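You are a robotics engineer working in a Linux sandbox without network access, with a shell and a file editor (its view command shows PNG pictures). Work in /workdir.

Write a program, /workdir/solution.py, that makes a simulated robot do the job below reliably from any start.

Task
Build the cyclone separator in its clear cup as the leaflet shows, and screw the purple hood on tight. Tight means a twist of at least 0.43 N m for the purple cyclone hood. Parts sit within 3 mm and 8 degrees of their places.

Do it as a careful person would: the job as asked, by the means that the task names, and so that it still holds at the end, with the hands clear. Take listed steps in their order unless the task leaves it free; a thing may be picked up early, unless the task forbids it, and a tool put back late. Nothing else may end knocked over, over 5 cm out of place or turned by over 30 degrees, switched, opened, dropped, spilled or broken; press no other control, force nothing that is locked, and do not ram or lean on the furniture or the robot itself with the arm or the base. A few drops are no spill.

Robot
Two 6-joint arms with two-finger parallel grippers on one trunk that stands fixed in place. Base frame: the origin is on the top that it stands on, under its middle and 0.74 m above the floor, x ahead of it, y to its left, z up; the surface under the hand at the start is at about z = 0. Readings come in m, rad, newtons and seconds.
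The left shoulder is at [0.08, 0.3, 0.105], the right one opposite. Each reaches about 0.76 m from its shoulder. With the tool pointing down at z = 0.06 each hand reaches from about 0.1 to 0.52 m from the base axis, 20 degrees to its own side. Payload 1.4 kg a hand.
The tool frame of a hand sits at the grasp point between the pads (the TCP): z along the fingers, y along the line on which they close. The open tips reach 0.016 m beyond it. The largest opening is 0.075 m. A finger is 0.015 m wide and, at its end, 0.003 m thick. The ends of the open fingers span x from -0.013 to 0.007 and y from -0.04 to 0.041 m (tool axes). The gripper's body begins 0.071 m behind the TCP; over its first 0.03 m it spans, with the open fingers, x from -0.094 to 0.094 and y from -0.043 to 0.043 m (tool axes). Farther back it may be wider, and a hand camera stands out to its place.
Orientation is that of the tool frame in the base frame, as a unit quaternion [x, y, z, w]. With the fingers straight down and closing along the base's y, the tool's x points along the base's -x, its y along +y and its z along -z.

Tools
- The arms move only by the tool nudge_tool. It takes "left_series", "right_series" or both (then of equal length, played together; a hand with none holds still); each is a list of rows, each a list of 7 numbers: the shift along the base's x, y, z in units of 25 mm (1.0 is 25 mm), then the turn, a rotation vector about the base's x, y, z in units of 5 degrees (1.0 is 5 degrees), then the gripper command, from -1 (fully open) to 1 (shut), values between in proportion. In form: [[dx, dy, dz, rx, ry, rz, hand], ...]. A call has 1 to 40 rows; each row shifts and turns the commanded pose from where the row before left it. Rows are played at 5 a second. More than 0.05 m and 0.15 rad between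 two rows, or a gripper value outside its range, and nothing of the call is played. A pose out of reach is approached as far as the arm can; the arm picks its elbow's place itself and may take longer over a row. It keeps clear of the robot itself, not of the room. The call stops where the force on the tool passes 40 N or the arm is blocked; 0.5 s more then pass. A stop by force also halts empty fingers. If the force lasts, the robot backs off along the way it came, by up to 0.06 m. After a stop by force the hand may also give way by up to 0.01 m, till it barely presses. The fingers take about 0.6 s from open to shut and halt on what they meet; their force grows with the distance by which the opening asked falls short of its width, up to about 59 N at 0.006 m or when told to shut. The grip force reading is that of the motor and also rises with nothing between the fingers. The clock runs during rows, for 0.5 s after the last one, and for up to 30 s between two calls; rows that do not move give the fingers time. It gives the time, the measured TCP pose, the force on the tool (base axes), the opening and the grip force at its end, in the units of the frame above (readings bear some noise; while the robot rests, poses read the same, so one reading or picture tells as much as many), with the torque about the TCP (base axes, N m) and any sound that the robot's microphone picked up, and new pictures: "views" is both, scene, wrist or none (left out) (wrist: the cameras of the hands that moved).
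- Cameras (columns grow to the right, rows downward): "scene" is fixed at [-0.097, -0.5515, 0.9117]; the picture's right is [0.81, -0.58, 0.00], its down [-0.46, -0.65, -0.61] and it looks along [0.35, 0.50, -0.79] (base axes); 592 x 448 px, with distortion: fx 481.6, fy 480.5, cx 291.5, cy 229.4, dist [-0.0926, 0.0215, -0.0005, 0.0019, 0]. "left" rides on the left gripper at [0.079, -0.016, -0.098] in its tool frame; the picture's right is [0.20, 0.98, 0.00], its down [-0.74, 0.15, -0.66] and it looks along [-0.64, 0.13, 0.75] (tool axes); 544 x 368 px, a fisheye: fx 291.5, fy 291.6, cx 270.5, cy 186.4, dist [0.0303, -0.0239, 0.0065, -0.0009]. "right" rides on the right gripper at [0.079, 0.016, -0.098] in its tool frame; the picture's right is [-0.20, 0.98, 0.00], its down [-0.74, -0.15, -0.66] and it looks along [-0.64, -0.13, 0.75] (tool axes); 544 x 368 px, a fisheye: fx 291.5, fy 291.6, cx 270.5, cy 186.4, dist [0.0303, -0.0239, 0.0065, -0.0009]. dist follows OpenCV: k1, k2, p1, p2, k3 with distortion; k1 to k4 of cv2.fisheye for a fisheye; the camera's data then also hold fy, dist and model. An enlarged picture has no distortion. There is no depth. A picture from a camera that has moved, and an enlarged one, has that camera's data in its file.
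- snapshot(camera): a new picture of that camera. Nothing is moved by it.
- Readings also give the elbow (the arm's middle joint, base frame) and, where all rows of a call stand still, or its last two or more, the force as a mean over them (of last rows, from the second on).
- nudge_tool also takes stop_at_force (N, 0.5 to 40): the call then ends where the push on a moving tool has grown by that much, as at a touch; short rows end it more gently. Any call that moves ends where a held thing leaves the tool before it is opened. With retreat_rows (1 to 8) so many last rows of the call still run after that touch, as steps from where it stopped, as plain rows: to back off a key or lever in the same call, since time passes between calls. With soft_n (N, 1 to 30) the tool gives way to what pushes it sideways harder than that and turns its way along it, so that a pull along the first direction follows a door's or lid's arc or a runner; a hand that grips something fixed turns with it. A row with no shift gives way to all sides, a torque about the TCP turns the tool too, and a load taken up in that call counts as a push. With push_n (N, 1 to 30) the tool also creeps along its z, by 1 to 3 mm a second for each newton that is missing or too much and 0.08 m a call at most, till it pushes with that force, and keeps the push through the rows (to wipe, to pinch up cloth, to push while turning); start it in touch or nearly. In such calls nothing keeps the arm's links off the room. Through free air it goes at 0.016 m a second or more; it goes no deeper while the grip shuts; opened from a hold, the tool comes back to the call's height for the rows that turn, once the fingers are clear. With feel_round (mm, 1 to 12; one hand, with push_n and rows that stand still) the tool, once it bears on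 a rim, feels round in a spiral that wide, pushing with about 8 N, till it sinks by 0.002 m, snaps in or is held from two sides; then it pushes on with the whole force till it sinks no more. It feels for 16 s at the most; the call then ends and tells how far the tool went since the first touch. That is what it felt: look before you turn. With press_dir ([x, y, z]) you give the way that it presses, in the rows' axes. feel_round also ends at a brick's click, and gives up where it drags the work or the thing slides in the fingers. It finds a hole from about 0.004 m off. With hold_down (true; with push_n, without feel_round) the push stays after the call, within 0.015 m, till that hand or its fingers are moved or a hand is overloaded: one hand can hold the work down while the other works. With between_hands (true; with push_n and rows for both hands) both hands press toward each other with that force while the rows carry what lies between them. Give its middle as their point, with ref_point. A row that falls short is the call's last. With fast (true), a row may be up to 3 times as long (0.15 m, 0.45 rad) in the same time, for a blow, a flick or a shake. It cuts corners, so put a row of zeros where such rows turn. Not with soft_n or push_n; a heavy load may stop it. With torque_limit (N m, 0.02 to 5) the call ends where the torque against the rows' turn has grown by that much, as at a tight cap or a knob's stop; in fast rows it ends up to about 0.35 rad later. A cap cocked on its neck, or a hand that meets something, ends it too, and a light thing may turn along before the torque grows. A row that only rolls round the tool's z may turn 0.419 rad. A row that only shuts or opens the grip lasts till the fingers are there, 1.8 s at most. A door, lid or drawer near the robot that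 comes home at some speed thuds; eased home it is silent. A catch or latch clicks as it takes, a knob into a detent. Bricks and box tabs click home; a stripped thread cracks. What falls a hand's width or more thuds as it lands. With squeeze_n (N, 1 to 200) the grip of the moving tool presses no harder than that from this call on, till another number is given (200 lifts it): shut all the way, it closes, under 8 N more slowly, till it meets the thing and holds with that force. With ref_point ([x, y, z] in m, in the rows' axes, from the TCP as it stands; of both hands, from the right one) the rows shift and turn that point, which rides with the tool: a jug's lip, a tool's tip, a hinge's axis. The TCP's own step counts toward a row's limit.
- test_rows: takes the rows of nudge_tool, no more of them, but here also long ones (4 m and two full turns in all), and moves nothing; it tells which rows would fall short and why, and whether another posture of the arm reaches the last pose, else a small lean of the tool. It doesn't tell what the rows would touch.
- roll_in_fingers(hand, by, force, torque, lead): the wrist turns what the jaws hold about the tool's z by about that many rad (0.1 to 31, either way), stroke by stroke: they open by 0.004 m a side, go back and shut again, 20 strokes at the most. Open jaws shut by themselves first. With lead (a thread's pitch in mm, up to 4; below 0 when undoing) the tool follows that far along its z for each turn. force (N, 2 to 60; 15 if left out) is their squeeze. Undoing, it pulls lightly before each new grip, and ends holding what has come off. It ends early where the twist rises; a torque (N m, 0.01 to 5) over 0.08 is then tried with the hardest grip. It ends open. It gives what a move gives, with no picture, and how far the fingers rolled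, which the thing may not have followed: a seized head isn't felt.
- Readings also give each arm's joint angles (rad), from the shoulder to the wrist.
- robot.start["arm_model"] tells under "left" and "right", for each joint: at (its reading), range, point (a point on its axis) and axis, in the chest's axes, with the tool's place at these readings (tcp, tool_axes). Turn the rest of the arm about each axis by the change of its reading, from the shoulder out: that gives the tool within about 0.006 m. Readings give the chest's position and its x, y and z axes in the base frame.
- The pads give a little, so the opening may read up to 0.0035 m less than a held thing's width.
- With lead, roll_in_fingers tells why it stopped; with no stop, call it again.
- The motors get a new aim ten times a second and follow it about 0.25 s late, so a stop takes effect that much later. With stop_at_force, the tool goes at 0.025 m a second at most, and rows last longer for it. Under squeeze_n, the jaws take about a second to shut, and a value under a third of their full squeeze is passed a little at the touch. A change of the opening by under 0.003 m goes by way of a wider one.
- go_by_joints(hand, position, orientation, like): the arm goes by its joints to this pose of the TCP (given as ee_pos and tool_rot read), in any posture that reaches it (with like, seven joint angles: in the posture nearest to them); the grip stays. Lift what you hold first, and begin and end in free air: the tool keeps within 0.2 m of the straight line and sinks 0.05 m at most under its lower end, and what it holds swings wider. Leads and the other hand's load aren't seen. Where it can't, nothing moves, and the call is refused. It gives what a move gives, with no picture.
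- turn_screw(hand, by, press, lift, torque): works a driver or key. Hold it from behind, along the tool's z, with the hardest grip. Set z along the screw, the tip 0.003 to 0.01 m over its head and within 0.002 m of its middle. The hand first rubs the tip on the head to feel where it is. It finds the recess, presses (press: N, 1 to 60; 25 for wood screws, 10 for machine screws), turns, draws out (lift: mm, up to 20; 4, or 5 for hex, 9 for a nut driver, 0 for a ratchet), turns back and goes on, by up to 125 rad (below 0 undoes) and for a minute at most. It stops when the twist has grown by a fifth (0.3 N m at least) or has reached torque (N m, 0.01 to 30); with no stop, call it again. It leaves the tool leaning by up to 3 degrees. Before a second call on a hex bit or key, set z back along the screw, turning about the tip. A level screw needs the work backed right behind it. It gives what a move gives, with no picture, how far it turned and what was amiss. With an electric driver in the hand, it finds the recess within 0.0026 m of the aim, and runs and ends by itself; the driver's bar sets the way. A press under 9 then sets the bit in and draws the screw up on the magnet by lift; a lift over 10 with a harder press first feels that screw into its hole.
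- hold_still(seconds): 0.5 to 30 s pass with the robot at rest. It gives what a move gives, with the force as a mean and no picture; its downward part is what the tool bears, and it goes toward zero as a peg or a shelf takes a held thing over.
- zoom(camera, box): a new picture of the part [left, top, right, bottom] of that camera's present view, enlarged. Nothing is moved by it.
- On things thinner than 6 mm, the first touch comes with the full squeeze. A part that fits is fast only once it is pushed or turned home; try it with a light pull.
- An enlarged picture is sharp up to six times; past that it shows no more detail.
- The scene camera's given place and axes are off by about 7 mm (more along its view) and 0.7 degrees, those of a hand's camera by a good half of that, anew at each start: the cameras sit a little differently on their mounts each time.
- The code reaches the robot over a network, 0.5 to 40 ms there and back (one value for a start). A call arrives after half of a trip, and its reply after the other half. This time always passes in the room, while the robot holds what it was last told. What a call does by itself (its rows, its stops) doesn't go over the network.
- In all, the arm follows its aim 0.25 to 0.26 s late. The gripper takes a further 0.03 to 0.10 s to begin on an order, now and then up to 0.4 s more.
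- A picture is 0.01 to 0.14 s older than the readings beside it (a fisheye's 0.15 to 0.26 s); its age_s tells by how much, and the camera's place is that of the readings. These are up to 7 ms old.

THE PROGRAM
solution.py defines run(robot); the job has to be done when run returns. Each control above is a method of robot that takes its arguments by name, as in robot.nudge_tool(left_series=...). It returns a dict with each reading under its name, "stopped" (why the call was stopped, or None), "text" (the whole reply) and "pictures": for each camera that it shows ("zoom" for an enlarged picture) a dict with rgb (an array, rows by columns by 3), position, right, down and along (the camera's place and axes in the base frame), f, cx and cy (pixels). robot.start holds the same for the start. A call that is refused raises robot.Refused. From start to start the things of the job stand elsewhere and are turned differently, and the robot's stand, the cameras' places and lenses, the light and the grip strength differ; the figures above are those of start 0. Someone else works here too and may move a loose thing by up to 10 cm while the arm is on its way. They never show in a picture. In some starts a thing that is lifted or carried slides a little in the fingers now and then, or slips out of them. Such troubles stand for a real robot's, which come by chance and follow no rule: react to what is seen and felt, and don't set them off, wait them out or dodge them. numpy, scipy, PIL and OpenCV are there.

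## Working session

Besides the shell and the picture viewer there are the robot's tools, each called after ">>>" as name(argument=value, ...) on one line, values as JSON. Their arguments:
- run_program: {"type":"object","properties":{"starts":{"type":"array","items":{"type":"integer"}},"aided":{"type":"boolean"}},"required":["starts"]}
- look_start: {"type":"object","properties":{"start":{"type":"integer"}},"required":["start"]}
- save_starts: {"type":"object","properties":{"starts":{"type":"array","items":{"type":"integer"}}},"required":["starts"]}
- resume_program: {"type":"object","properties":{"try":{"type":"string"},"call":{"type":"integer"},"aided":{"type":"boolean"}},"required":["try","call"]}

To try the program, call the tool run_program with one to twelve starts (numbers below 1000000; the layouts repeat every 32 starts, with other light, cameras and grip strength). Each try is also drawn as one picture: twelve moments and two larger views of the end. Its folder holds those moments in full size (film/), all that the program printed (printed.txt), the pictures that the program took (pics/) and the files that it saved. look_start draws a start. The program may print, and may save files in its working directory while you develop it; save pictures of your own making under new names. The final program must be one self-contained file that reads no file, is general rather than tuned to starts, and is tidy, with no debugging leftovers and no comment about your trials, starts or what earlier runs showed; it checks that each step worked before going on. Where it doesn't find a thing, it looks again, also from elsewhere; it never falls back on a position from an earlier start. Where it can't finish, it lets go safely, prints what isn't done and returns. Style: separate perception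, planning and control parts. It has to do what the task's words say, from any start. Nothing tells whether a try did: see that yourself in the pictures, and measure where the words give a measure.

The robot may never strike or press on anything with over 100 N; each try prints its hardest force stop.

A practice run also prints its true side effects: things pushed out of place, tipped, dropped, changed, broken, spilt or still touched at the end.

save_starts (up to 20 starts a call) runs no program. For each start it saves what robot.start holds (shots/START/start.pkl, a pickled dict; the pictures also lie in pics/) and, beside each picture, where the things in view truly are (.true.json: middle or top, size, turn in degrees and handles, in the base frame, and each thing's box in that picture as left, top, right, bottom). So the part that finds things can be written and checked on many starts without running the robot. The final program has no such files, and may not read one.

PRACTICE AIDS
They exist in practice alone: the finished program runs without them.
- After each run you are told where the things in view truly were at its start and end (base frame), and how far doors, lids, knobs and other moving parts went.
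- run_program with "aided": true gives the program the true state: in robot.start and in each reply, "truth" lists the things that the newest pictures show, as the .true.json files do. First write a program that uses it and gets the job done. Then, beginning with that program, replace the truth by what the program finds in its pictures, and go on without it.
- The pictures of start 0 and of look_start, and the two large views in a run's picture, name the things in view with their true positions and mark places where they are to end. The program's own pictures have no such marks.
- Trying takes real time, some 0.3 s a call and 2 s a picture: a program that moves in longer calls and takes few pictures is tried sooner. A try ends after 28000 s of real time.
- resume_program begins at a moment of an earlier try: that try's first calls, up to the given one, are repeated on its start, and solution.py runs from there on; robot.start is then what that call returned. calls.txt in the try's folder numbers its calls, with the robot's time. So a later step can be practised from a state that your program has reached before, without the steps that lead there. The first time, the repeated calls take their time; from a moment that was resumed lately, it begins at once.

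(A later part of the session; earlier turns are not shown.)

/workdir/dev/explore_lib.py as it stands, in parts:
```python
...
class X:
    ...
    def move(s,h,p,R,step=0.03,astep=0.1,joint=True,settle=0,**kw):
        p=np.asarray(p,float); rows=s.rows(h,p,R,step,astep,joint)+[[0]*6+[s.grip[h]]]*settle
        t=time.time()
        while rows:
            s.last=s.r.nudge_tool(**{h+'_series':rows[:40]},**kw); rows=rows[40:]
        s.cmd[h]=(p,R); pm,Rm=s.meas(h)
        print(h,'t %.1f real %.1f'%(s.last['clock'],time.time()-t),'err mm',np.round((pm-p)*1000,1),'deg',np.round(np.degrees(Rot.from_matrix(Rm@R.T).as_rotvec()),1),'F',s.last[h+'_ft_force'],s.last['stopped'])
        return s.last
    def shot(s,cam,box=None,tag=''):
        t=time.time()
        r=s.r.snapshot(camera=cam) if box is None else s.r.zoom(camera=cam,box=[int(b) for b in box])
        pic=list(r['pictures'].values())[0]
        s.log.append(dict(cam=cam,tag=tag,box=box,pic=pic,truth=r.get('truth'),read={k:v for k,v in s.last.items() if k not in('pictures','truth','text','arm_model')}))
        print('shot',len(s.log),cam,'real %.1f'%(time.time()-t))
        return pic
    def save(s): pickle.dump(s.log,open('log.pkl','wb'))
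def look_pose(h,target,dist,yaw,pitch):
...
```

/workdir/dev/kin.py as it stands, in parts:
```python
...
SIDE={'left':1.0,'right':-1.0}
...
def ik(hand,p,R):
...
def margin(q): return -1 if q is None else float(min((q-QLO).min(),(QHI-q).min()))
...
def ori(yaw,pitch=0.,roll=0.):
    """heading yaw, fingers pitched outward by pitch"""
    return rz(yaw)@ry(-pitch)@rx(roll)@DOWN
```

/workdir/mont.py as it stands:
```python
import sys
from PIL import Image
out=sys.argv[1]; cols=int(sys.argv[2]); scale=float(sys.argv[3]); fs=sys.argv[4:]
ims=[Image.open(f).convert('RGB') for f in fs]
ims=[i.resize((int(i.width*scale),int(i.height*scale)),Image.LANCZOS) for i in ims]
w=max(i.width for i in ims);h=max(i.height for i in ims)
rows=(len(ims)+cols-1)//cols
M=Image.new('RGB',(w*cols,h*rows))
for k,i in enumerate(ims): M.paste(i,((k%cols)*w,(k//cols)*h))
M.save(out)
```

>>> run_program(starts=[0], aided=true)

```text
start 0: the program ran to its end; ended at 18 s after 22 calls; force stops 0; side effects: none; picture: runs/004_start0/film.png
truly, at the start (base frame, m): grey dust tube middle [0.443, 0.103, 0.034], turned 120.0 degrees; orange dust skirt middle [0.258, 0.349, 0.014], turned 76.0 degrees; mesh shroud middle [0.442, 0.268, 0.025], turned 62.0 degrees; white cone deck middle [0.455, 0.441, 0.01], turned 142.0 degrees; yellow cyclone cone middle [0.076, -0.092, 0.027], turned 170.0 degrees; yellow cyclone cone middle [0.217, 0.243, 0.027], turned 12.0 degrees; yellow cyclone cone middle [0.13, 0.036, 0.027], turned -100.0 degrees; yellow cyclone cone middle [0.346, -0.145, 0.027], turned 173.0 degrees; yellow cyclone cone middle [0.172, -0.335, 0.027], turned -73.0 degrees; yellow cyclone cone middle [0.445, 0.02, 0.027], turned 63.0 degrees; blue vortex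 disc middle [0.427, -0.1, 0.018], turned -90.0 degrees; small pleated cartridge middle [0.301, -0.335, 0.015], turned 140.0 degrees; purple cyclone hood middle [0.489, -0.269, 0.053], turned -121.0 degrees; cone stand middle [0.282, -0.13, 0.02], turned -90.0 degrees; clear cyclone cup middle [0.308, 0.065, 0.049], turned -90.0 degrees; cyclone leaflet middle [0.636, 0.065, 0.133], turned -90.0 degrees
truly, at the end (base frame, m): grey dust tube middle [0.443, 0.103, 0.034], turned 120.0 degrees; orange dust skirt middle [0.258, 0.349, 0.014], turned 76.0 degrees; mesh shroud middle [0.442, 0.268, 0.025], turned 62.0 degrees; white cone deck middle [0.455, 0.441, 0.01], turned 142.0 degrees; yellow cyclone cone middle [0.076, -0.092, 0.027], turned 170.0 degrees; yellow cyclone cone middle [0.217, 0.243, 0.027], turned 12.0 degrees; yellow cyclone cone middle [0.13, 0.036, 0.027], turned -100.0 degrees; yellow cyclone cone middle [0.346, -0.145, 0.027], turned 173.0 degrees; yellow cyclone cone middle [0.172, -0.335, 0.027], turned -73.0 degrees; yellow cyclone cone middle [0.445, 0.02, 0.027], turned 63.0 degrees; blue vortex disc middle [0.427, -0.1, 0.018], turned -90.0 degrees; small pleated cartridge middle [0.301, -0.335, 0.015], turned 140.0 degrees; purple cyclone hood middle [0.489, -0.269, 0.053], turned -121.0 degrees; cone stand middle [0.282, -0.13, 0.02], turned -90.0 degrees; clear cyclone cup middle [0.308, 0.065, 0.049], turned -90.0 degrees; bearing block middle [0.247, 0.588, 0.022], turned -90.0 degrees
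force: [1.06, 0.06, 1.09]
right_moment: [0.05, 0.02, 0.0]
right_gripper_width: 0.0751
right_grip_force: 0.0
right_joint angles: [0.014, -0.005, 0.0, 1.529, 1.281, 1.573, 0.01]
right_elbow: [0.0761, -0.299, 0.3714]
chest position: [-0.0, -0.0001, 0.1051]
chest axes: [[1.0, 0.0, 0.0], [0.0, 1.0, 0.0], [0.0, 0.0, 1.0]]
shot 1 scene real 1.5
shot 2 right real 1.5
{'position': array([ 0.2521, -0.2801,  0.2664]), 'right': array([0.188 , 0.9797, 0.0693]), 'down': array([ 0.4798, -0.1531,  0.8639]), 'along': array([ 0.857 , -0.1292, -0.4988]), 'f': 291.5, 'cx': 270.5, 'cy': 186.4, 'fy': 291.6, 'dist': array([ 0.0303, -0.0239,  0.0065, -0.0009]), 'model': 'fisheye', 'age_s': 0.198}
shot 3 right real 1.1
{'position': array([ 0.2521, -0.2801,  0.2664]), 'right': array([0.188 , 0.9797, 0.0693]), 'down': array([ 0.4798, -0.1531,  0.8639]), 'along': array([ 0.857 , -0.1292, -0.4988]), 'f': 142.3, 'cx': 238.6, 'cy': 305.0, 'age_s': 0.195} (544, 544, 3)
shot 4 right real 0.9
{'position': array([ 0.2521, -0.2801,  0.2664]), 'right': array([0.188 , 0.9797, 0.0693]), 'down': array([ 0.4798, -0.1531,  0.8639]), 'along': array([ 0.857 , -0.1292, -0.4988]), 'f': 1520.1, 'cx': 384.9, 'cy': 471.5, 'age_s': 0.201} (544, 544, 3)
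shot 5 right real 0.9
{'position': array([ 0.2521, -0.2801,  0.2664]), 'right': array([0.188 , 0.9797, 0.0693]), 'down': array([ 0.4798, -0.1531,  0.8639]), 'along': array([ 0.857 , -0.1292, -0.4988]), 'f': 544.1, 'cx': 912.5, 'cy': 679.6, 'age_s': 0.198} (544, 544, 3)
shot 6 scene real 0.7
[ 0.94449645  0.17596673  1.49434902  1.47127691  1.57079633 -0.01543464]
right t 10.8 real 2.1 err mm [ 1.4 -1.   1.2] deg [ 0.6 -0.2 -0.6] F [0.8, -0.9, -1.0] None
shot 7 right real 1.6
[ 9.60065696e-01 -8.83756435e-02  1.59244624e+00  1.42808255e+00
  1.57082431e+00  1.31666148e-04]
right t 12.2 real 0.7 err mm [ 1.2 -1.5  0. ] deg [-0.4  0.  -0.2] F [-0.1, 1.5, 1.7] None
shot 8 right real 1.5
[ 0.95768721  0.24150045  1.39842468  1.32713503  1.57040668 -0.00220979]
right t 14.0 real 1.5 err mm [-0.3 -5.2  0.7] deg [-0.1  0.1  0.1] F [-1.2, -2.1, -0.3] None
shot 9 right real 1.5
[ 1.04742272 -0.05303268  1.73816721  1.45645812  1.57079633  0.52382395]
right t 15.9 real 1.2 err mm [ 1.1  2.9 -0.2] deg [0.3 0.1 0.2] F [1.8, 1.0, 0.9] None
shot 10 right real 1.6
[ 0.81190899 -0.0104952   1.51967833  1.39709398  1.68661622  0.44913769]
right t 17.7 real 1.2 err mm [-5.7 -0.8 -0.8] deg [-0.3  0.6 -0. ] F [-0.3, 0.5, -0.1] None
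shot 11 right real 1.8
shot 12 scene real 0.8
```

```bash
cd /workdir; d=$(ls -d runs/* | tail -1); echo $d; cat $d/printed.txt; ls $d $d/pics; cat $d/calls.txt | cut -c1-200
```

```text
runs/004_start0
/workdir/runs/004_start0 ['shots', 'solution.py', 'dev', 'mont.py', 'pics', 'start0', 'runs'] 2
left t 1.4 real 0.8 err mm [ 0.8 -0.2 -1.5] deg [-0.2  0.4 -0.2] F [1.5, 0.4, 0.7] None
right t 2.7 real 0.7 err mm [-1.8 -0.5 -0.3] deg [0.1 0.7 0.2] F [0.9, 0.3, 1.2] None
clock: 2.7
left_ee_pos: [0.3608, 0.2947, 0.1985]
left_tool_rot: [0.001, 0.985, -0.003, 0.17]
left_ft_force: [1.2, 1.1, 0.8]
left_moment: [-0.03, 0.03, -0.03]
left_gripper_width: 0.0753
left_grip_force: 0.0
left_joint angles: [0.016, -0.002, 0.0, 1.529, 1.272, 1.571, 0.012]
left_elbow: [0.0802, 0.2991, 0.3657]
right_ee_pos: [0.3582, -0.2953, 0.1997]
right_tool_rot: [-0.002, 0.986, 0.001, 0.168]
right_ft_force: [0.9, 0.3, 1.2]
right_moment: [0.01, 0.03, 0.01]
right_gripper_width: 0.0751
right_grip_force: 0.1
right_joint angles: [0.016, -0.005, 0.0, 1.527, 1.283, 1.573, 0.01]
right_elbow: [0.0771, -0.2986, 0.3691]
right joints allow a turn about the tool's z of: [2.094, -2.094]
chest position: [-0.0, -0.0001, 0.1051]
chest axes: [[1.0, 0.0, 0.0], [0.0, 1.0, 0.0], [0.0, 0.0, 1.0]]
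right t 3.6 real 0.5 err mm [-1.5 -0.9 -0.3] deg [0.1 0.7 0.1] F [0.4, 0.9, 0.8] None
right t 4.6 real 0.6 err mm [-1.6 -0.9 -0.4] deg [0.1 0.7 0.1] F [1.2, -0.2, 1.0] None
clock: 7.1
left_ee_pos: [0.3607, 0.2946, 0.1983]
left_tool_rot: [0.001, 0.986, -0.003, 0.169]
left_ft_force: [0.7, 0.7, -0.1]
left_mean force: [1.09, 0.17, 0.87]
left_moment: [0.0, -0.02, -0.01]
left_gripper_width: 0.0753
left_grip_force: 0.1
left_joint angles: [0.016, -0.002, 0.0, 1.529, 1.272, 1.571, 0.012]
left_elbow: [0.0802, 0.2991, 0.3657]
right_ee_pos: [0.3584, -0.2957, 0.1996]
right_tool_rot: [-0.001, 0.986, 0.001, 0.168]
right_ft_force: [0.8, 0.2, 1.3]
right_mean force: [1.06, 0.06, 1.09]
right_moment: [0.05, 0.02, 0.0]
right_gripper_width: 0.0751
right_grip_force: 0.0
right_joint angles: [0.014, -0.005, 0.0, 1.529, 1.281, 1.573, 0.01]
right_elbow: [0.0761, -0.299, 0.3714]
chest position: [-0.0, -0.0001, 0.1051]
chest axes: [[1.0, 0.0, 0.0], [0.0, 1.0, 0.0], [0.0, 0.0, 1.0]]
shot 1 scene real 1.5
shot 2 right real 1.5
{'position': array([ 0.2521, -0.2801,  0.2664]), 'right': array([0.188 , 0.9797, 0.0693]), 'down': array([ 0.4798, -0.1531,  0.8639]), 'along': array([ 0.857 , -0.1292, -0.4988]), 'f': 291.5, 'cx': 270.5, 'cy': 186.4, 'fy': 291.6, 'dist': array([ 0.0303, -0.0239,  0.0065, -0.0009]), 'model': 'fisheye', 'age_s': 0.198}
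shot 3 right real 1.1
{'position': array([ 0.2521, -0.2801,  0.2664]), 'right': array([0.188 , 0.9797, 0.0693]), 'down': array([ 0.4798, -0.1531,  0.8639]), 'along': array([ 0.857 , -0.1292, -0.4988]), 'f': 142.3, 'cx': 238.6, 'cy': 305.0, 'age_s': 0.195} (544, 544, 3)
shot 4 right real 0.9
{'position': array([ 0.2521, -0.2801,  0.2664]), 'right': array([0.188 , 0.9797, 0.0693]), 'down': array([ 0.4798, -0.1531,  0.8639]), 'along': array([ 0.857 , -0.1292, -0.4988]), 'f': 1520.1, 'cx': 384.9, 'cy': 471.5, 'age_s': 0.201} (544, 544, 3)
shot 5 right real 0.9
{'position': array([ 0.2521, -0.2801,  0.2664]), 'right': array([0.188 , 0.9797, 0.0693]), 'down': array([ 0.4798, -0.1531,  0.8639]), 'along': array([ 0.857 , -0.1292, -0.4988]), 'f': 544.1, 'cx': 912.5, 'cy': 679.6, 'age_s': 0.198} (544, 544, 3)
shot 6 scene real 0.7
[ 0.94449645  0.17596673  1.49434902  1.47127691  1.57079633 -0.01543464]
right t 10.8 real 2.1 err mm [ 1.4 -1.   1.2] deg [ 0.6 -0.2 -0.6] F [0.8, -0.9, -1.0] None
shot 7 right real 1.6
[ 9.60065696e-01 -8.83756435e-02  1.59244624e+00  1.42808255e+00
  1.57082431e+00  1.31666148e-04]
right t 12.2 real 0.7 err mm [ 1.2 -1.5  0. ] deg [-0.4  0.  -0.2] F [-0.1, 1.5, 1.7] None
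shot 8 right real 1.5
[ 0.95768721  0.24150045  1.39842468  1.32713503  1.57040668 -0.00220979]
right t 14.0 real 1.5 err mm [-0.3 -5.2  0.7] deg [-0.1  0.1  0.1] F [-1.2, -2.1, -0.3] None
shot 9 right real 1.5
[ 1.04742272 -0.05303268  1.73816721  1.45645812  1.57079633  0.52382395]
right t 15.9 real 1.2 err mm [ 1.1  2.9 -0.2] deg [0.3 0.1 0.2] F [1.8, 1.0, 0.9] None
shot 10 right real 1.6
[ 0.81190899 -0.0104952   1.51967833  1.39709398  1.68661622  0.44913769]
right t 17.7 real 1.2 err mm [-5.7 -0.8 -0.8] deg [-0.3  0.6 -0. ] F [-0.3, 0.5, -0.1] None
shot 11 right real 1.8
shot 12 scene real 0.8
runs/004_start0:
calls.txt
film
film.png
log.pkl
pics
printed.txt
solution.py

runs/004_start0/pics:
000_left.json
000_left.png
000_right.json
000_right.png
000_scene.json
000_scene.png
007_scene.json
007_scene.png
008_right.json
008_right.png
009_zoom.json
009_zoom.png
010_zoom.json
010_zoom.png
011_zoom.json
011_zoom.png
012_zoom.json
012_zoom.png
014_right.json
014_right.png
017_right.json
017_right.png
019_right.json
019_right.png
021_right.json
021_right.png
024_right.json
024_right.png
025_zoom.json
025_zoom.png
1 1.4 s nudge_tool
2 2.7 s nudge_tool
3 3.6 s nudge_tool
4 4.6 s nudge_tool
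5 7.1 s hold_still
6 7.1 s snapshot
7 7.2 s snapshot
8 7.2 s zoom
9 7.2 s zoom
10 7.2 s zoom
11 7.3 s zoom
12 10.8 s nudge_tool
13 10.9 s snapshot
14 12.2 s nudge_tool
15 12.2 s snapshot
16 14.0 s nudge_tool
17 14.0 s snapshot
18 15.9 s nudge_tool
19 16.0 s snapshot
20 17.7 s nudge_tool
21 17.7 s snapshot
22 17.8 s zoom
```

```bash
cd /workdir; d=runs/004_start0/pics; python3 mont.py /tmp/m.png 3 1 $d/0{08,14,17,19,21,24}_right.png;  python3 mont.py /tmp/m2.png 3 1 $d/0{09,10,11,12,25}_zoom.png $d/007_scene.png
```

```text
(no output)
```

View /tmp/m.png

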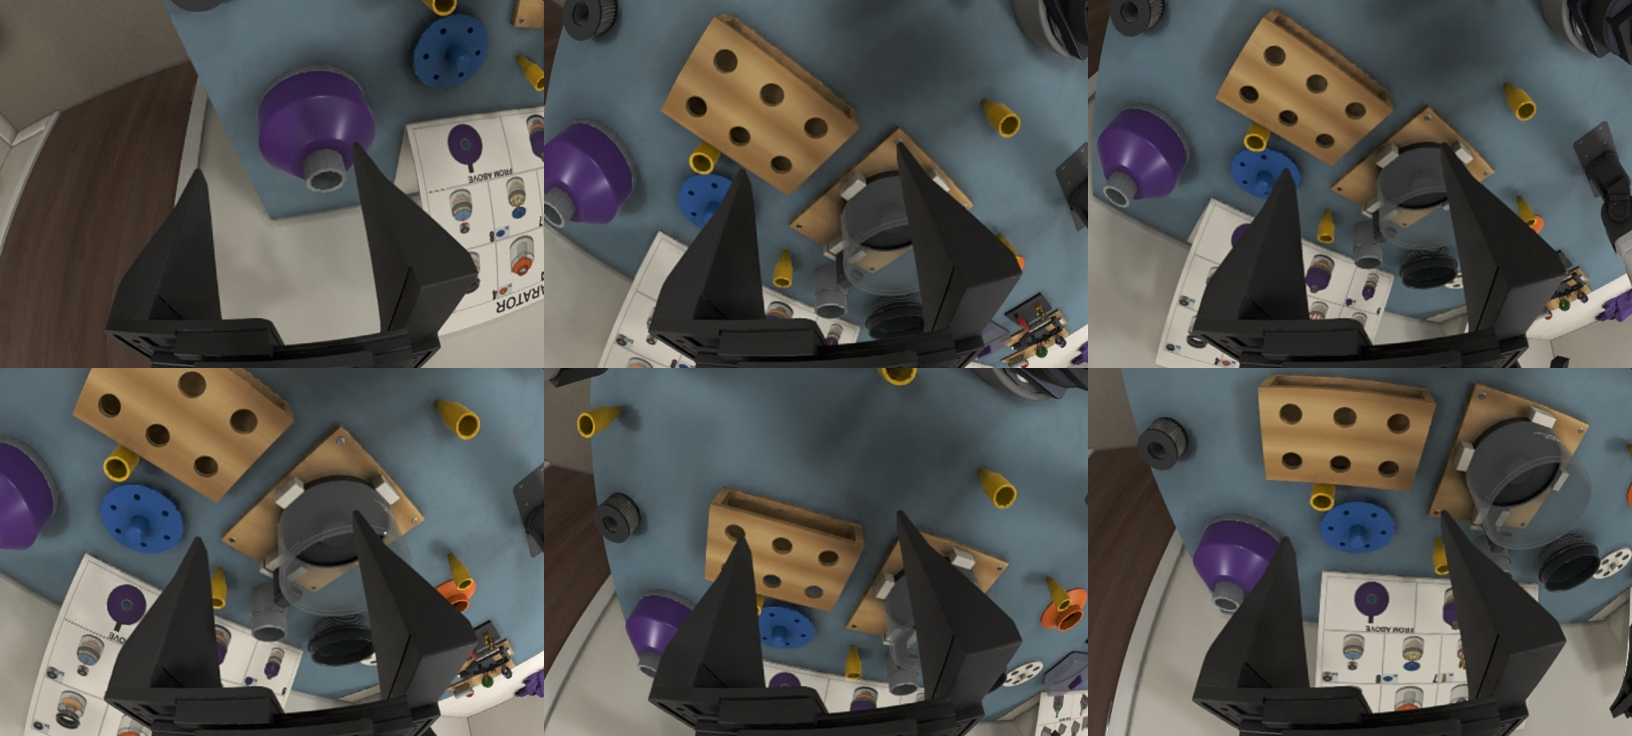

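View /tmp/m2.png

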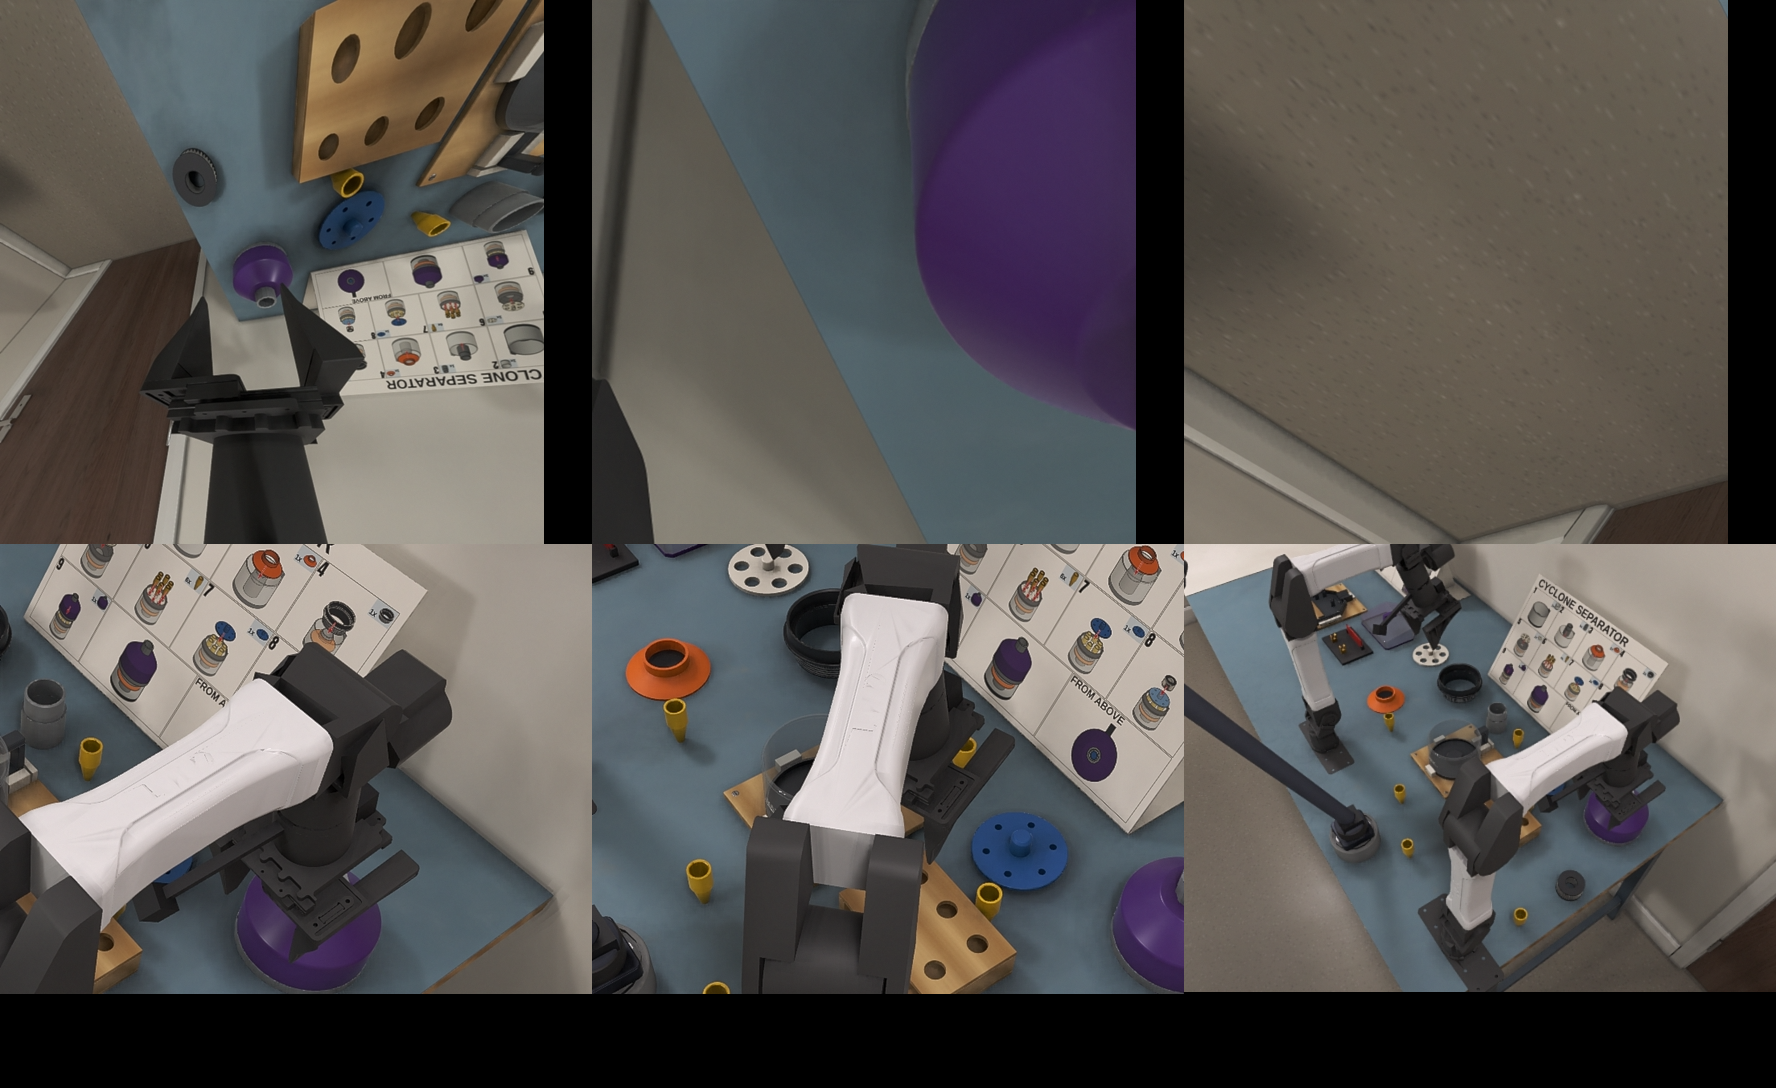

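```bash
cd /workdir; cat > dev/cam.py <<'EOF'
import cv2
class Cam:
    def __init__(s,pic,R=None,p=None):
        s.rgb=pic.get('rgb'); s.p=np.array(pic['position'],float) if p is None else p
        if R is None:
            R=np.array([pic['right'],pic['down'],pic['along']],float).T; u,_,vt=np.linalg.svd(R); R=u@vt
        s.R=R; s.fx=pic['f']; s.fy=pic.get('fy',pic['f']); s.cx=pic['cx']; s.cy=pic['cy']
        s.model=pic.get('model','pinhole'); s.d=np.array(pic.get('dist',[0]*5),float)
    def pix(s,C):
        x,y,z=C[...,0],C[...,1],C[...,2]; d=s.d
        if s.model=='fisheye':
            r=np.hypot(x,y)+1e-12; t=np.arctan2(r,z); t2=t*t
            k=t*(1+t2*(d[0]+t2*(d[1]+t2*(d[2]+t2*d[3]))))/r; a,b=x*k,y*k
        else:
            z=np.maximum(z,1e-4); a,b=x/z,y/z
            if s.model=='radial':
                r2=a*a+b*b; k=1+r2*(d[0]+r2*(d[1]+r2*d[4]))
                a,b=a*k+2*d[2]*a*b+d[3]*(r2+2*a*a),b*k+d[2]*(r2+2*b*b)+2*d[3]*a*b
        return np.stack([s.fx*a+s.cx,s.fy*b+s.cy],-1)
    def proj(s,P): return s.pix((np.asarray(P,float)-s.p)@s.R)
    def rays_cam(s,uv):
        uv=np.asarray(uv,float); a=(uv[...,0]-s.cx)/s.fx; b=(uv[...,1]-s.cy)/s.fy; d=s.d
        if s.model=='fisheye':
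            r=np.hypot(a,b)+1e-12; t=r.copy()
            for _ in range(8):
                t2=t*t; t=r/(1+t2*(d[0]+t2*(d[1]+t2*(d[2]+t2*d[3]))))
            return np.stack([a/r*np.sin(t),b/r*np.sin(t),np.cos(t)],-1)
        x,y=a,b
        if s.model=='radial':
            for _ in range(10):
                r2=x*x+y*y; k=1+r2*(d[0]+r2*(d[1]+r2*d[4]))
                x,y=(a-2*d[2]*x*y-d[3]*(r2+2*x*x))/k,(b-d[2]*(r2+2*y*y)-2*d[3]*x*y)/k
        v=np.stack([x,y,np.ones_like(x)],-1); return v/np.linalg.norm(v,axis=-1,keepdims=True)
    def rays(s,uv): return s.rays_cam(uv)@s.R.T
    def onz(s,uv,z):
        v=s.rays(uv); return s.p+v*((z-s.p[2])/v[...,2])[...,None]
EOF
cat > dev/e2.py <<'EOF'
def run(robot):
    x=X(robot); d=np.radians; rng=np.random.default_rng(1)
    T=robot.start['truth']
    for h in SIDE:
        p,R=x.cmd[h]
        x.move(h,[0.36,p[1],0.2],ori(0,d(20)),joint=False)
    x.move('left',[0.1,0.55,0.22],ori(d(80),d(20)))
    x.move('right',[0.1,-0.55,0.22],ori(d(-80),d(20)))
    c=Cam(x.shot('scene'))
    for t in T:
        u,v=c.proj(t['centre']); w=max(t['size'])*c.fx/np.linalg.norm(c.p-t['centre'])*0.8; w=max(w,38)
        x.shot('scene',[u-w,v-w,u+w,v+w],tag=t['name'])
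    cup=np.array([0.308,0.065,0.0])
    for h in ['right','left']:
        s=SIDE[h]; n=0
        x.move(h,[0.3,s*0.25,0.2],ori(0,d(20)))
        while n<28:
            tgt=cup+[rng.uniform(-.08,.12),rng.uniform(-.1,.1),0]
            az=np.arctan2(tgt[1]-s*0.3,tgt[0]-0.06)
            R=ori(az+d(rng.uniform(-70,70)),d(rng.uniform(-20,30)),d(rng.uniform(-20,20)))
            cpos=np.array([0.079,-0.016*s,-0.098]); al=np.array([-0.5,0.1*s,0.86])
            p=tgt-R@(cpos+al*rng.uniform(.25,.4))
            q=ik(h,p,R)
            if margin(q)<0.05 or p[2]<0.14 or p[2]>0.3 or p[0]<0.17 or p[0]>0.43 or (p+R@cpos)[0]<0.12: continue
            n+=1
            x.move(h,p,R,settle=1); x.shot(h,tag='cal')
        x.move(h,[0.3,s*0.25,0.2],ori(0,d(20)))
        x.move(h,[0.1,s*0.55,0.22],ori(d(80*s),d(20)))
    x.save()
EOF
cat dev/kin.py dev/cam.py dev/explore_lib.py dev/e2.py > solution.py
```

```text
(no output)
```

>>> run_program(starts=[0], aided=true)

```text
start 0: the program crashed; ended at 12 s after 21 calls; force stops 0; side effects: none; picture: runs/005_start0/film.png
truly, at the start (base frame, m): grey dust tube middle [0.443, 0.103, 0.034], turned 120.0 degrees; orange dust skirt middle [0.258, 0.349, 0.014], turned 76.0 degrees; mesh shroud middle [0.442, 0.268, 0.025], turned 62.0 degrees; white cone deck middle [0.455, 0.441, 0.01], turned 142.0 degrees; yellow cyclone cone middle [0.076, -0.092, 0.027], turned 170.0 degrees; yellow cyclone cone middle [0.217, 0.243, 0.027], turned 12.0 degrees; yellow cyclone cone middle [0.13, 0.036, 0.027], turned -100.0 degrees; yellow cyclone cone middle [0.346, -0.145, 0.027], turned 173.0 degrees; yellow cyclone cone middle [0.172, -0.335, 0.027], turned -73.0 degrees; yellow cyclone cone middle [0.445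, 0.02, 0.027], turned 63.0 degrees; blue vortex disc middle [0.427, -0.1, 0.018], turned -90.0 degrees; small pleated cartridge middle [0.301, -0.335, 0.015], turned 140.0 degrees; purple cyclone hood middle [0.489, -0.269, 0.053], turned -121.0 degrees; cone stand middle [0.282, -0.13, 0.02], turned -90.0 degrees; clear cyclone cup middle [0.308, 0.065, 0.049], turned -90.0 degrees; cyclone leaflet middle [0.636, 0.065, 0.133], turned -90.0 degrees
truly, at the end (base frame, m): grey dust tube middle [0.443, 0.103, 0.034], turned 120.0 degrees; orange dust skirt middle [0.258, 0.349, 0.014], turned 76.0 degrees; mesh shroud middle [0.442, 0.268, 0.025], turned 62.0 degrees; white cone deck middle [0.455, 0.441, 0.01], turned 142.0 degrees; yellow cyclone cone middle [0.076, -0.092, 0.027], turned 170.0 degrees; yellow cyclone cone middle [0.217, 0.243, 0.027], turned 12.0 degrees; yellow cyclone cone middle [0.13, 0.036, 0.027], turned -100.0 degrees; yellow cyclone cone middle [0.346, -0.145, 0.027], turned 173.0 degrees; yellow cyclone cone middle [0.172, -0.335, 0.027], turned -73.0 degrees; yellow cyclone cone middle [0.445, 0.02, 0.027], turned 63.0 degrees; blue vortex disc middle [0.427, -0.1, 0.018], turned -90.0 degrees; purple cyclone hood middle [0.489, -0.269, 0.053], turned -121.0 degrees; bearing block middle [0.247, 0.588, 0.022], turned -90.0 degrees; bearing block middle [0.247, 0.652, 0.022], turned -90.0 degrees; comb board middle [0.272, 0.62, 0.011], turned -90.0 degrees; red comb middle [0.302, 0.62, 0.024], turned -90.0 degrees
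left t 1.4 real 1.0 err mm [ 0.8 -0.2 -1.5] deg [-0.2  0.4 -0.2] F [1.5, 0.4, 0.7] None
right t 2.7 real 0.8 err mm [-1.8 -0.5 -0.3] deg [0.1 0.7 0.2] F [0.9, 0.3, 1.2] None
left t 7.0 real 2.2 err mm [1.7 2.2 0.1] deg [ 0.4 -0.  -0.2] F [0.1, 1.6, 0.2] None
right t 11.5 real 3.5 err mm [ 0.7 -4.4  0. ] deg [-0.4  0.   0.5] F [1.3, -1.5, 1.5] None
shot 1 scene real 1.1
shot 2 scene real 0.8
shot 3 scene real 0.5
shot 4 scene real 0.6
shot 5 scene real 0.6
shot 6 scene real 0.6
shot 7 scene real 0.7
shot 8 scene real 0.6
shot 9 scene real 0.6
shot 10 scene real 0.6
shot 11 scene real 0.7
shot 12 scene real 0.6
shot 13 scene real 0.6
shot 14 scene real 0.6
shot 15 scene real 0.6
shot 16 scene real 0.7
Traceback (most recent call last):
  File "solution.py", line 119, in run
    x.shot('scene',[u-w,v-w,u+w,v+w],tag=t['name'])
    ~~~~~~^^^^^^^^^^^^^^^^^^^^^^^^^^^^^^^^^^^^^^^^^
  File "solution.py", line 99, in shot
    r=s.r.snapshot(camera=cam) if box is None else s.r.zoom(camera=cam,box=[int(b) for b in box])
                                                   ~~~~~~~~^^^^^^^^^^^^^^^^^^^^^^^^^^^^^^^^^^^^^^
Refused: -6 is not a number from 0 to 448
```

```bash
cd /workdir; d=$(ls -d runs/* | tail -1); echo $d; grep err $d/printed.txt | cut -c1-110| head -40; python3 - <<EOF
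import pickle
from PIL import Image
L=pickle.load(open('$d/log.pkl','rb'))
fs=[]
for i,l in enumerate(L):
    Image.fromarray(l['pic']['rgb']).save(f'/tmp/l{i:02d}.png')
print([(i,l['tag']) for i,l in enumerate(L[:18])])
EOF
python3 mont.py /tmp/m.png 3 1 /tmp/l0[1234].png /tmp/l1[123].png /tmp/l15.png /tmp/l06.png
```

```text
runs/005_start0
left t 1.4 real 1.0 err mm [ 0.8 -0.2 -1.5] deg [-0.2  0.4 -0.2] F [1.5, 0.4, 0.7] None
right t 2.7 real 0.8 err mm [-1.8 -0.5 -0.3] deg [0.1 0.7 0.2] F [0.9, 0.3, 1.2] None
left t 7.0 real 2.2 err mm [1.7 2.2 0.1] deg [ 0.4 -0.  -0.2] F [0.1, 1.6, 0.2] None
right t 11.5 real 3.5 err mm [ 0.7 -4.4  0. ] deg [-0.4  0.   0.5] F [1.3, -1.5, 1.5] NoneTraceback (most recent call last):
  File "<stdin>", line 3, in <module>
FileNotFoundError: [Errno 2] No such file or directory: 'runs/005_start0/log.pkl'
Traceback (most recent call last):
  File "/workdir/mont.py", line 4, in <module>
    ims=[Image.open(f).convert('RGB') for f in fs]
         ~~~~~~~~~~^^^
FileNotFoundError: [Errno 2] No such file or directory: '/tmp/l0[1234].png'
```

View /tmp/m.png

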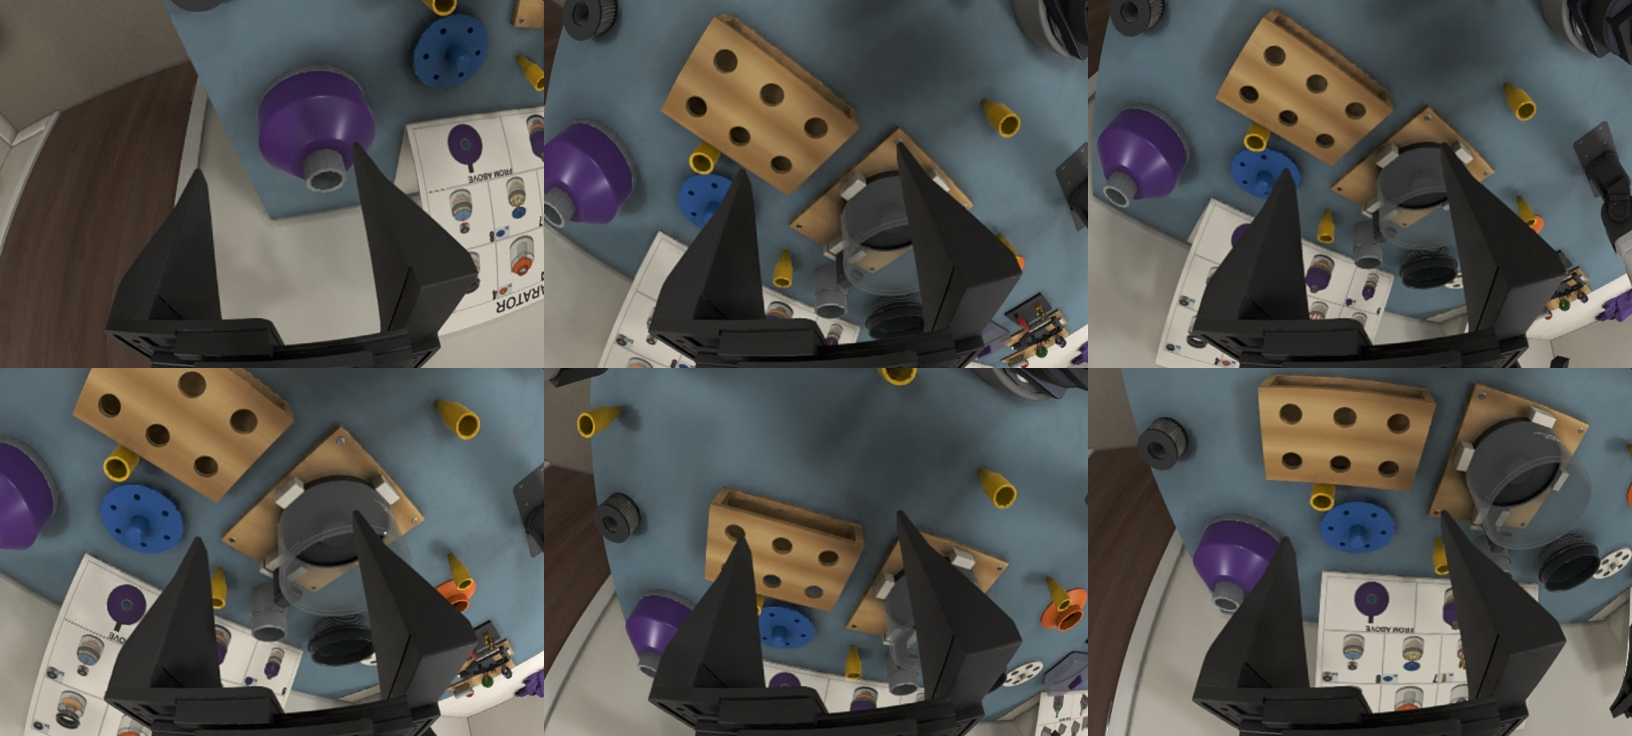

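```bash
cd /workdir; python3 - <<'EOF'
s=open('dev/explore_lib.py').read()
s=s.replace("        t=time.time()\n        r=s.r.snapshot","        t=time.time()\n        if box is not None: box=np.clip(box,0,[592,448,592,448] if cam=='scene' else [544,368,544,368])\n        r=s.r.snapshot")
s=s.replace("        print('shot',len(s.log),cam,'real %.1f'%(time.time()-t))\n","")
s=s.replace("    def save(s): pickle.dump(s.log,open('log.pkl','wb'))","    def save(s): pickle.dump(s.log,open('log.pkl','wb')); print(('.'*99+'\\n')*25)")
open('dev/explore_lib.py','w').write(s)
EOF
cat dev/kin.py dev/cam.py dev/explore_lib.py dev/e2.py > solution.py
```

```text
(no output)
```

>>> run_program(starts=[0], aided=true)

```text
start 0: the program ran to its end; ended at 216 s after 139 calls; force stops 0; side effects: none; picture: runs/006_start0/film.png
truly, at the start (base frame, m): grey dust tube middle [0.443, 0.103, 0.034], turned 120.0 degrees; orange dust skirt middle [0.258, 0.349, 0.014], turned 76.0 degrees; mesh shroud middle [0.442, 0.268, 0.025], turned 62.0 degrees; white cone deck middle [0.455, 0.441, 0.01], turned 142.0 degrees; yellow cyclone cone middle [0.076, -0.092, 0.027], turned 170.0 degrees; yellow cyclone cone middle [0.217, 0.243, 0.027], turned 12.0 degrees; yellow cyclone cone middle [0.13, 0.036, 0.027], turned -100.0 degrees; yellow cyclone cone middle [0.346, -0.145, 0.027], turned 173.0 degrees; yellow cyclone cone middle [0.172, -0.335, 0.027], turned -73.0 degrees; yellow cyclone cone middle [0.445, 0.02, 0.027], turned 63.0 degrees; blue vortex disc middle [0.427, -0.1, 0.018], turned -90.0 degrees; small pleated cartridge middle [0.301, -0.335, 0.015], turned 140.0 degrees; purple cyclone hood middle [0.489, -0.269, 0.053], turned -121.0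 degrees; cone stand middle [0.282, -0.13, 0.02], turned -90.0 degrees; clear cyclone cup middle [0.308, 0.065, 0.049], turned -90.0 degrees; cyclone leaflet middle [0.636, 0.065, 0.133], turned -90.0 degrees
truly, at the end (base frame, m): grey dust tube middle [0.443, 0.103, 0.034], turned 120.0 degrees; orange dust skirt middle [0.258, 0.349, 0.014], turned 76.0 degrees; mesh shroud middle [0.442, 0.268, 0.025], turned 62.0 degrees; white cone deck middle [0.455, 0.441, 0.01], turned 142.0 degrees; yellow cyclone cone middle [0.076, -0.092, 0.027], turned 170.0 degrees; yellow cyclone cone middle [0.217, 0.243, 0.027], turned 12.0 degrees; yellow cyclone cone middle [0.13, 0.036, 0.027], turned -100.0 degrees; yellow cyclone cone middle [0.346, -0.145, 0.027], turned 173.0 degrees; yellow cyclone cone middle [0.172, -0.335, 0.027], turned -73.0 degrees; yellow cyclone cone middle [0.445, 0.02, 0.027], turned 63.0 degrees; blue vortex disc middle [0.427, -0.1, 0.018], turned -90.0 degrees; small pleated cartridge middle [0.301, -0.335, 0.015], turned 140.0 degrees; purple cyclone hood middle [0.489, -0.269, 0.053], turned -121.0 degrees; bearing block middle [0.247, 0.588, 0.022], turned -90.0 degrees; bearing block middle [0.247, 0.652, 0.022], turned -90.0 degrees; comb board middle [0.272, 0.62, 0.011], turned -90.0 degrees
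..................................................................................................
...................................................................................................
...................................................................................................
...................................................................................................
...................................................................................................
...................................................................................................
...................................................................................................
...................................................................................................
...................................................................................................
...................................................................................................
...................................................................................................
...................................................................................................
...................................................................................................
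...................................................................................................
...................................................................................................
...................................................................................................
...................................................................................................
...................................................................................................
...................................................................................................
...................................................................................................
...................................................................................................
...................................................................................................
...................................................................................................
...................................................................................................
...................................................................................................
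```

```bash
cd /workdir; d=$(ls -d runs/* | tail -1); echo $d; grep err $d/printed.txt | cut -c1-110| head -24; python3 - <<EOF
import pickle
from PIL import Image
L=pickle.load(open('$d/log.pkl','rb'))
fs=[]
for i,l in enumerate(L):
    Image.fromarray(l['pic']['rgb']).save(f'/tmp/l{i:02d}.png')
print([(i,l['tag']) for i,l in enumerate(L[:18])])
EOF
python3 mont.py /tmp/m.png 3 1 /tmp/l0[1234].png /tmp/l1[123].png /tmp/l15.png /tmp/l06.png
```

```text
runs/006_start0
left t 1.4 real 0.9 err mm [ 0.3 -0.4 -2. ] deg [-0.3  0.4 -0.2] F [1.0, 0.2, 0.1] None
right t 2.7 real 0.7 err mm [-1.5 -0.7 -1.1] deg [0.2 0.7 0. ] F [1.3, 0.4, 1.9] None
left t 7.1 real 2.1 err mm [ 1.5  2.6 -0.2] deg [ 0.1  0.1 -0.1] F [0.1, 2.1, 0.6] None
right t 11.4 real 2.7 err mm [ 0.5 -4.8 -0.1] deg [-0.3  0.   0.7] F [0.8, -1.0, 1.3] None
right t 16.4 real 3.2 err mm [ 0.3 -2.6 -0.1] deg [ 0.   0.4 -0.2] F [1.1, -0.9, -0.3] None
right t 20.3 real 2.6 err mm [4.2 0.1 0.8] deg [-0.1 -0.7 -0.7] F [1.9, 0.3, 0.1] None
right t 22.5 real 1.6 err mm [ 1.4 -0.9  4.6] deg [0.4 0.1 0. ] F [-0.8, -1.1, -0.6] None
right t 28.0 real 3.4 err mm [-3.  -3.  -0.6] deg [-0.4 -0.   0.6] F [0.0, -0.1, 0.7] None
right t 32.8 real 3.8 err mm [ 1.9 -1.1 -5.3] deg [-0.7  0.2 -0.7] F [0.4, 0.7, 0.2] None
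right t 35.8 real 1.5 err mm [-0.1  0.3  1. ] deg [-0.2  0.5 -0.1] F [1.3, 0.1, 0.3] None
right t 38.1 real 1.1 err mm [-0.9 -2.8 -0.2] deg [0.3 0.3 0. ] F [0.4, -1.0, -1.1] None
right t 40.1 real 0.9 err mm [-2.2 -4.9  1. ] deg [-0.4  0.6  0.3] F [-0.3, -1.8, -1.2] None
right t 43.1 real 1.4 err mm [-1.8 -0.5  1.3] deg [-0.2 -0.   0.1] F [-0.3, 0.4, 0.9] None
right t 45.5 real 1.2 err mm [ 0.  -2.1  1.4] deg [ 0.4  0.1 -0.6] F [-1.3, -0.6, -0.2] None
right t 47.6 real 1.0 err mm [ 1.  -0.2  0.6] deg [-0.2  0.5  0.3] F [0.8, 0.1, 1.0] None
right t 49.6 real 1.1 err mm [1.9 3.5 2. ] deg [ 0.6 -0.4 -0.2] F [-0.7, 0.5, -1.0] None
right t 52.0 real 1.1 err mm [-1.3 -1.  -1.5] deg [-0.1 -0.3 -0.2] F [-1.9, -0.6, -1.3] None
right t 54.1 real 1.0 err mm [-0.7  2.  -1.2] deg [0.  0.5 1.2] F [0.2, 0.3, -0.1] None
right t 56.9 real 1.3 err mm [ 0.4 -2.4 -0.7] deg [0.1 0.2 0. ] F [-0.2, 0.0, -0.7] None
right t 61.1 real 1.8 err mm [-3.9 -2.3 -1.4] deg [-0.2  0.6  0.8] F [-0.8, -0.7, -0.2] None
right t 64.8 real 1.6 err mm [ 2.3 -1.8  1.2] deg [ 0.6 -0.3 -0.8] F [-0.8, -2.2, -1.7] None
right t 69.4 real 2.1 err mm [-2.2 -2.6  0.1] deg [-0.4 -0.3  0.6] F [-1.0, -0.7, -1.1] None
right t 72.2 real 1.2 err mm [ 1.9  0.3 -2.8] deg [-0.5  0.8 -0.5] F [1.2, 1.6, 0.7] None
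right t 74.9 real 1.5 err mm [-0.2  0.1  1. ] deg [ 0.  -0.6 -0.3] F [-0.9, -1.2, -1.1] None
[(0, ''), (1, 'grey dust tube'), (2, 'orange dust skirt'), (3, 'mesh shroud'), (4, 'white cone deck'), (5, 'yellow cyclone cone'), (6, 'yellow cyclone cone'), (7, 'yellow cyclone cone'), (8, 'yellow cyclone cone'), (9, 'yellow cyclone cone'), (10, 'yellow cyclone cone'), (11, 'blue vortex disc'), (12, 'small pleated cartridge'), (13, 'purple cyclone hood'), (14, 'cone stand'), (15, 'clear cyclone cup'), (16, 'cyclone leaflet'), (17, 'cal')]
```

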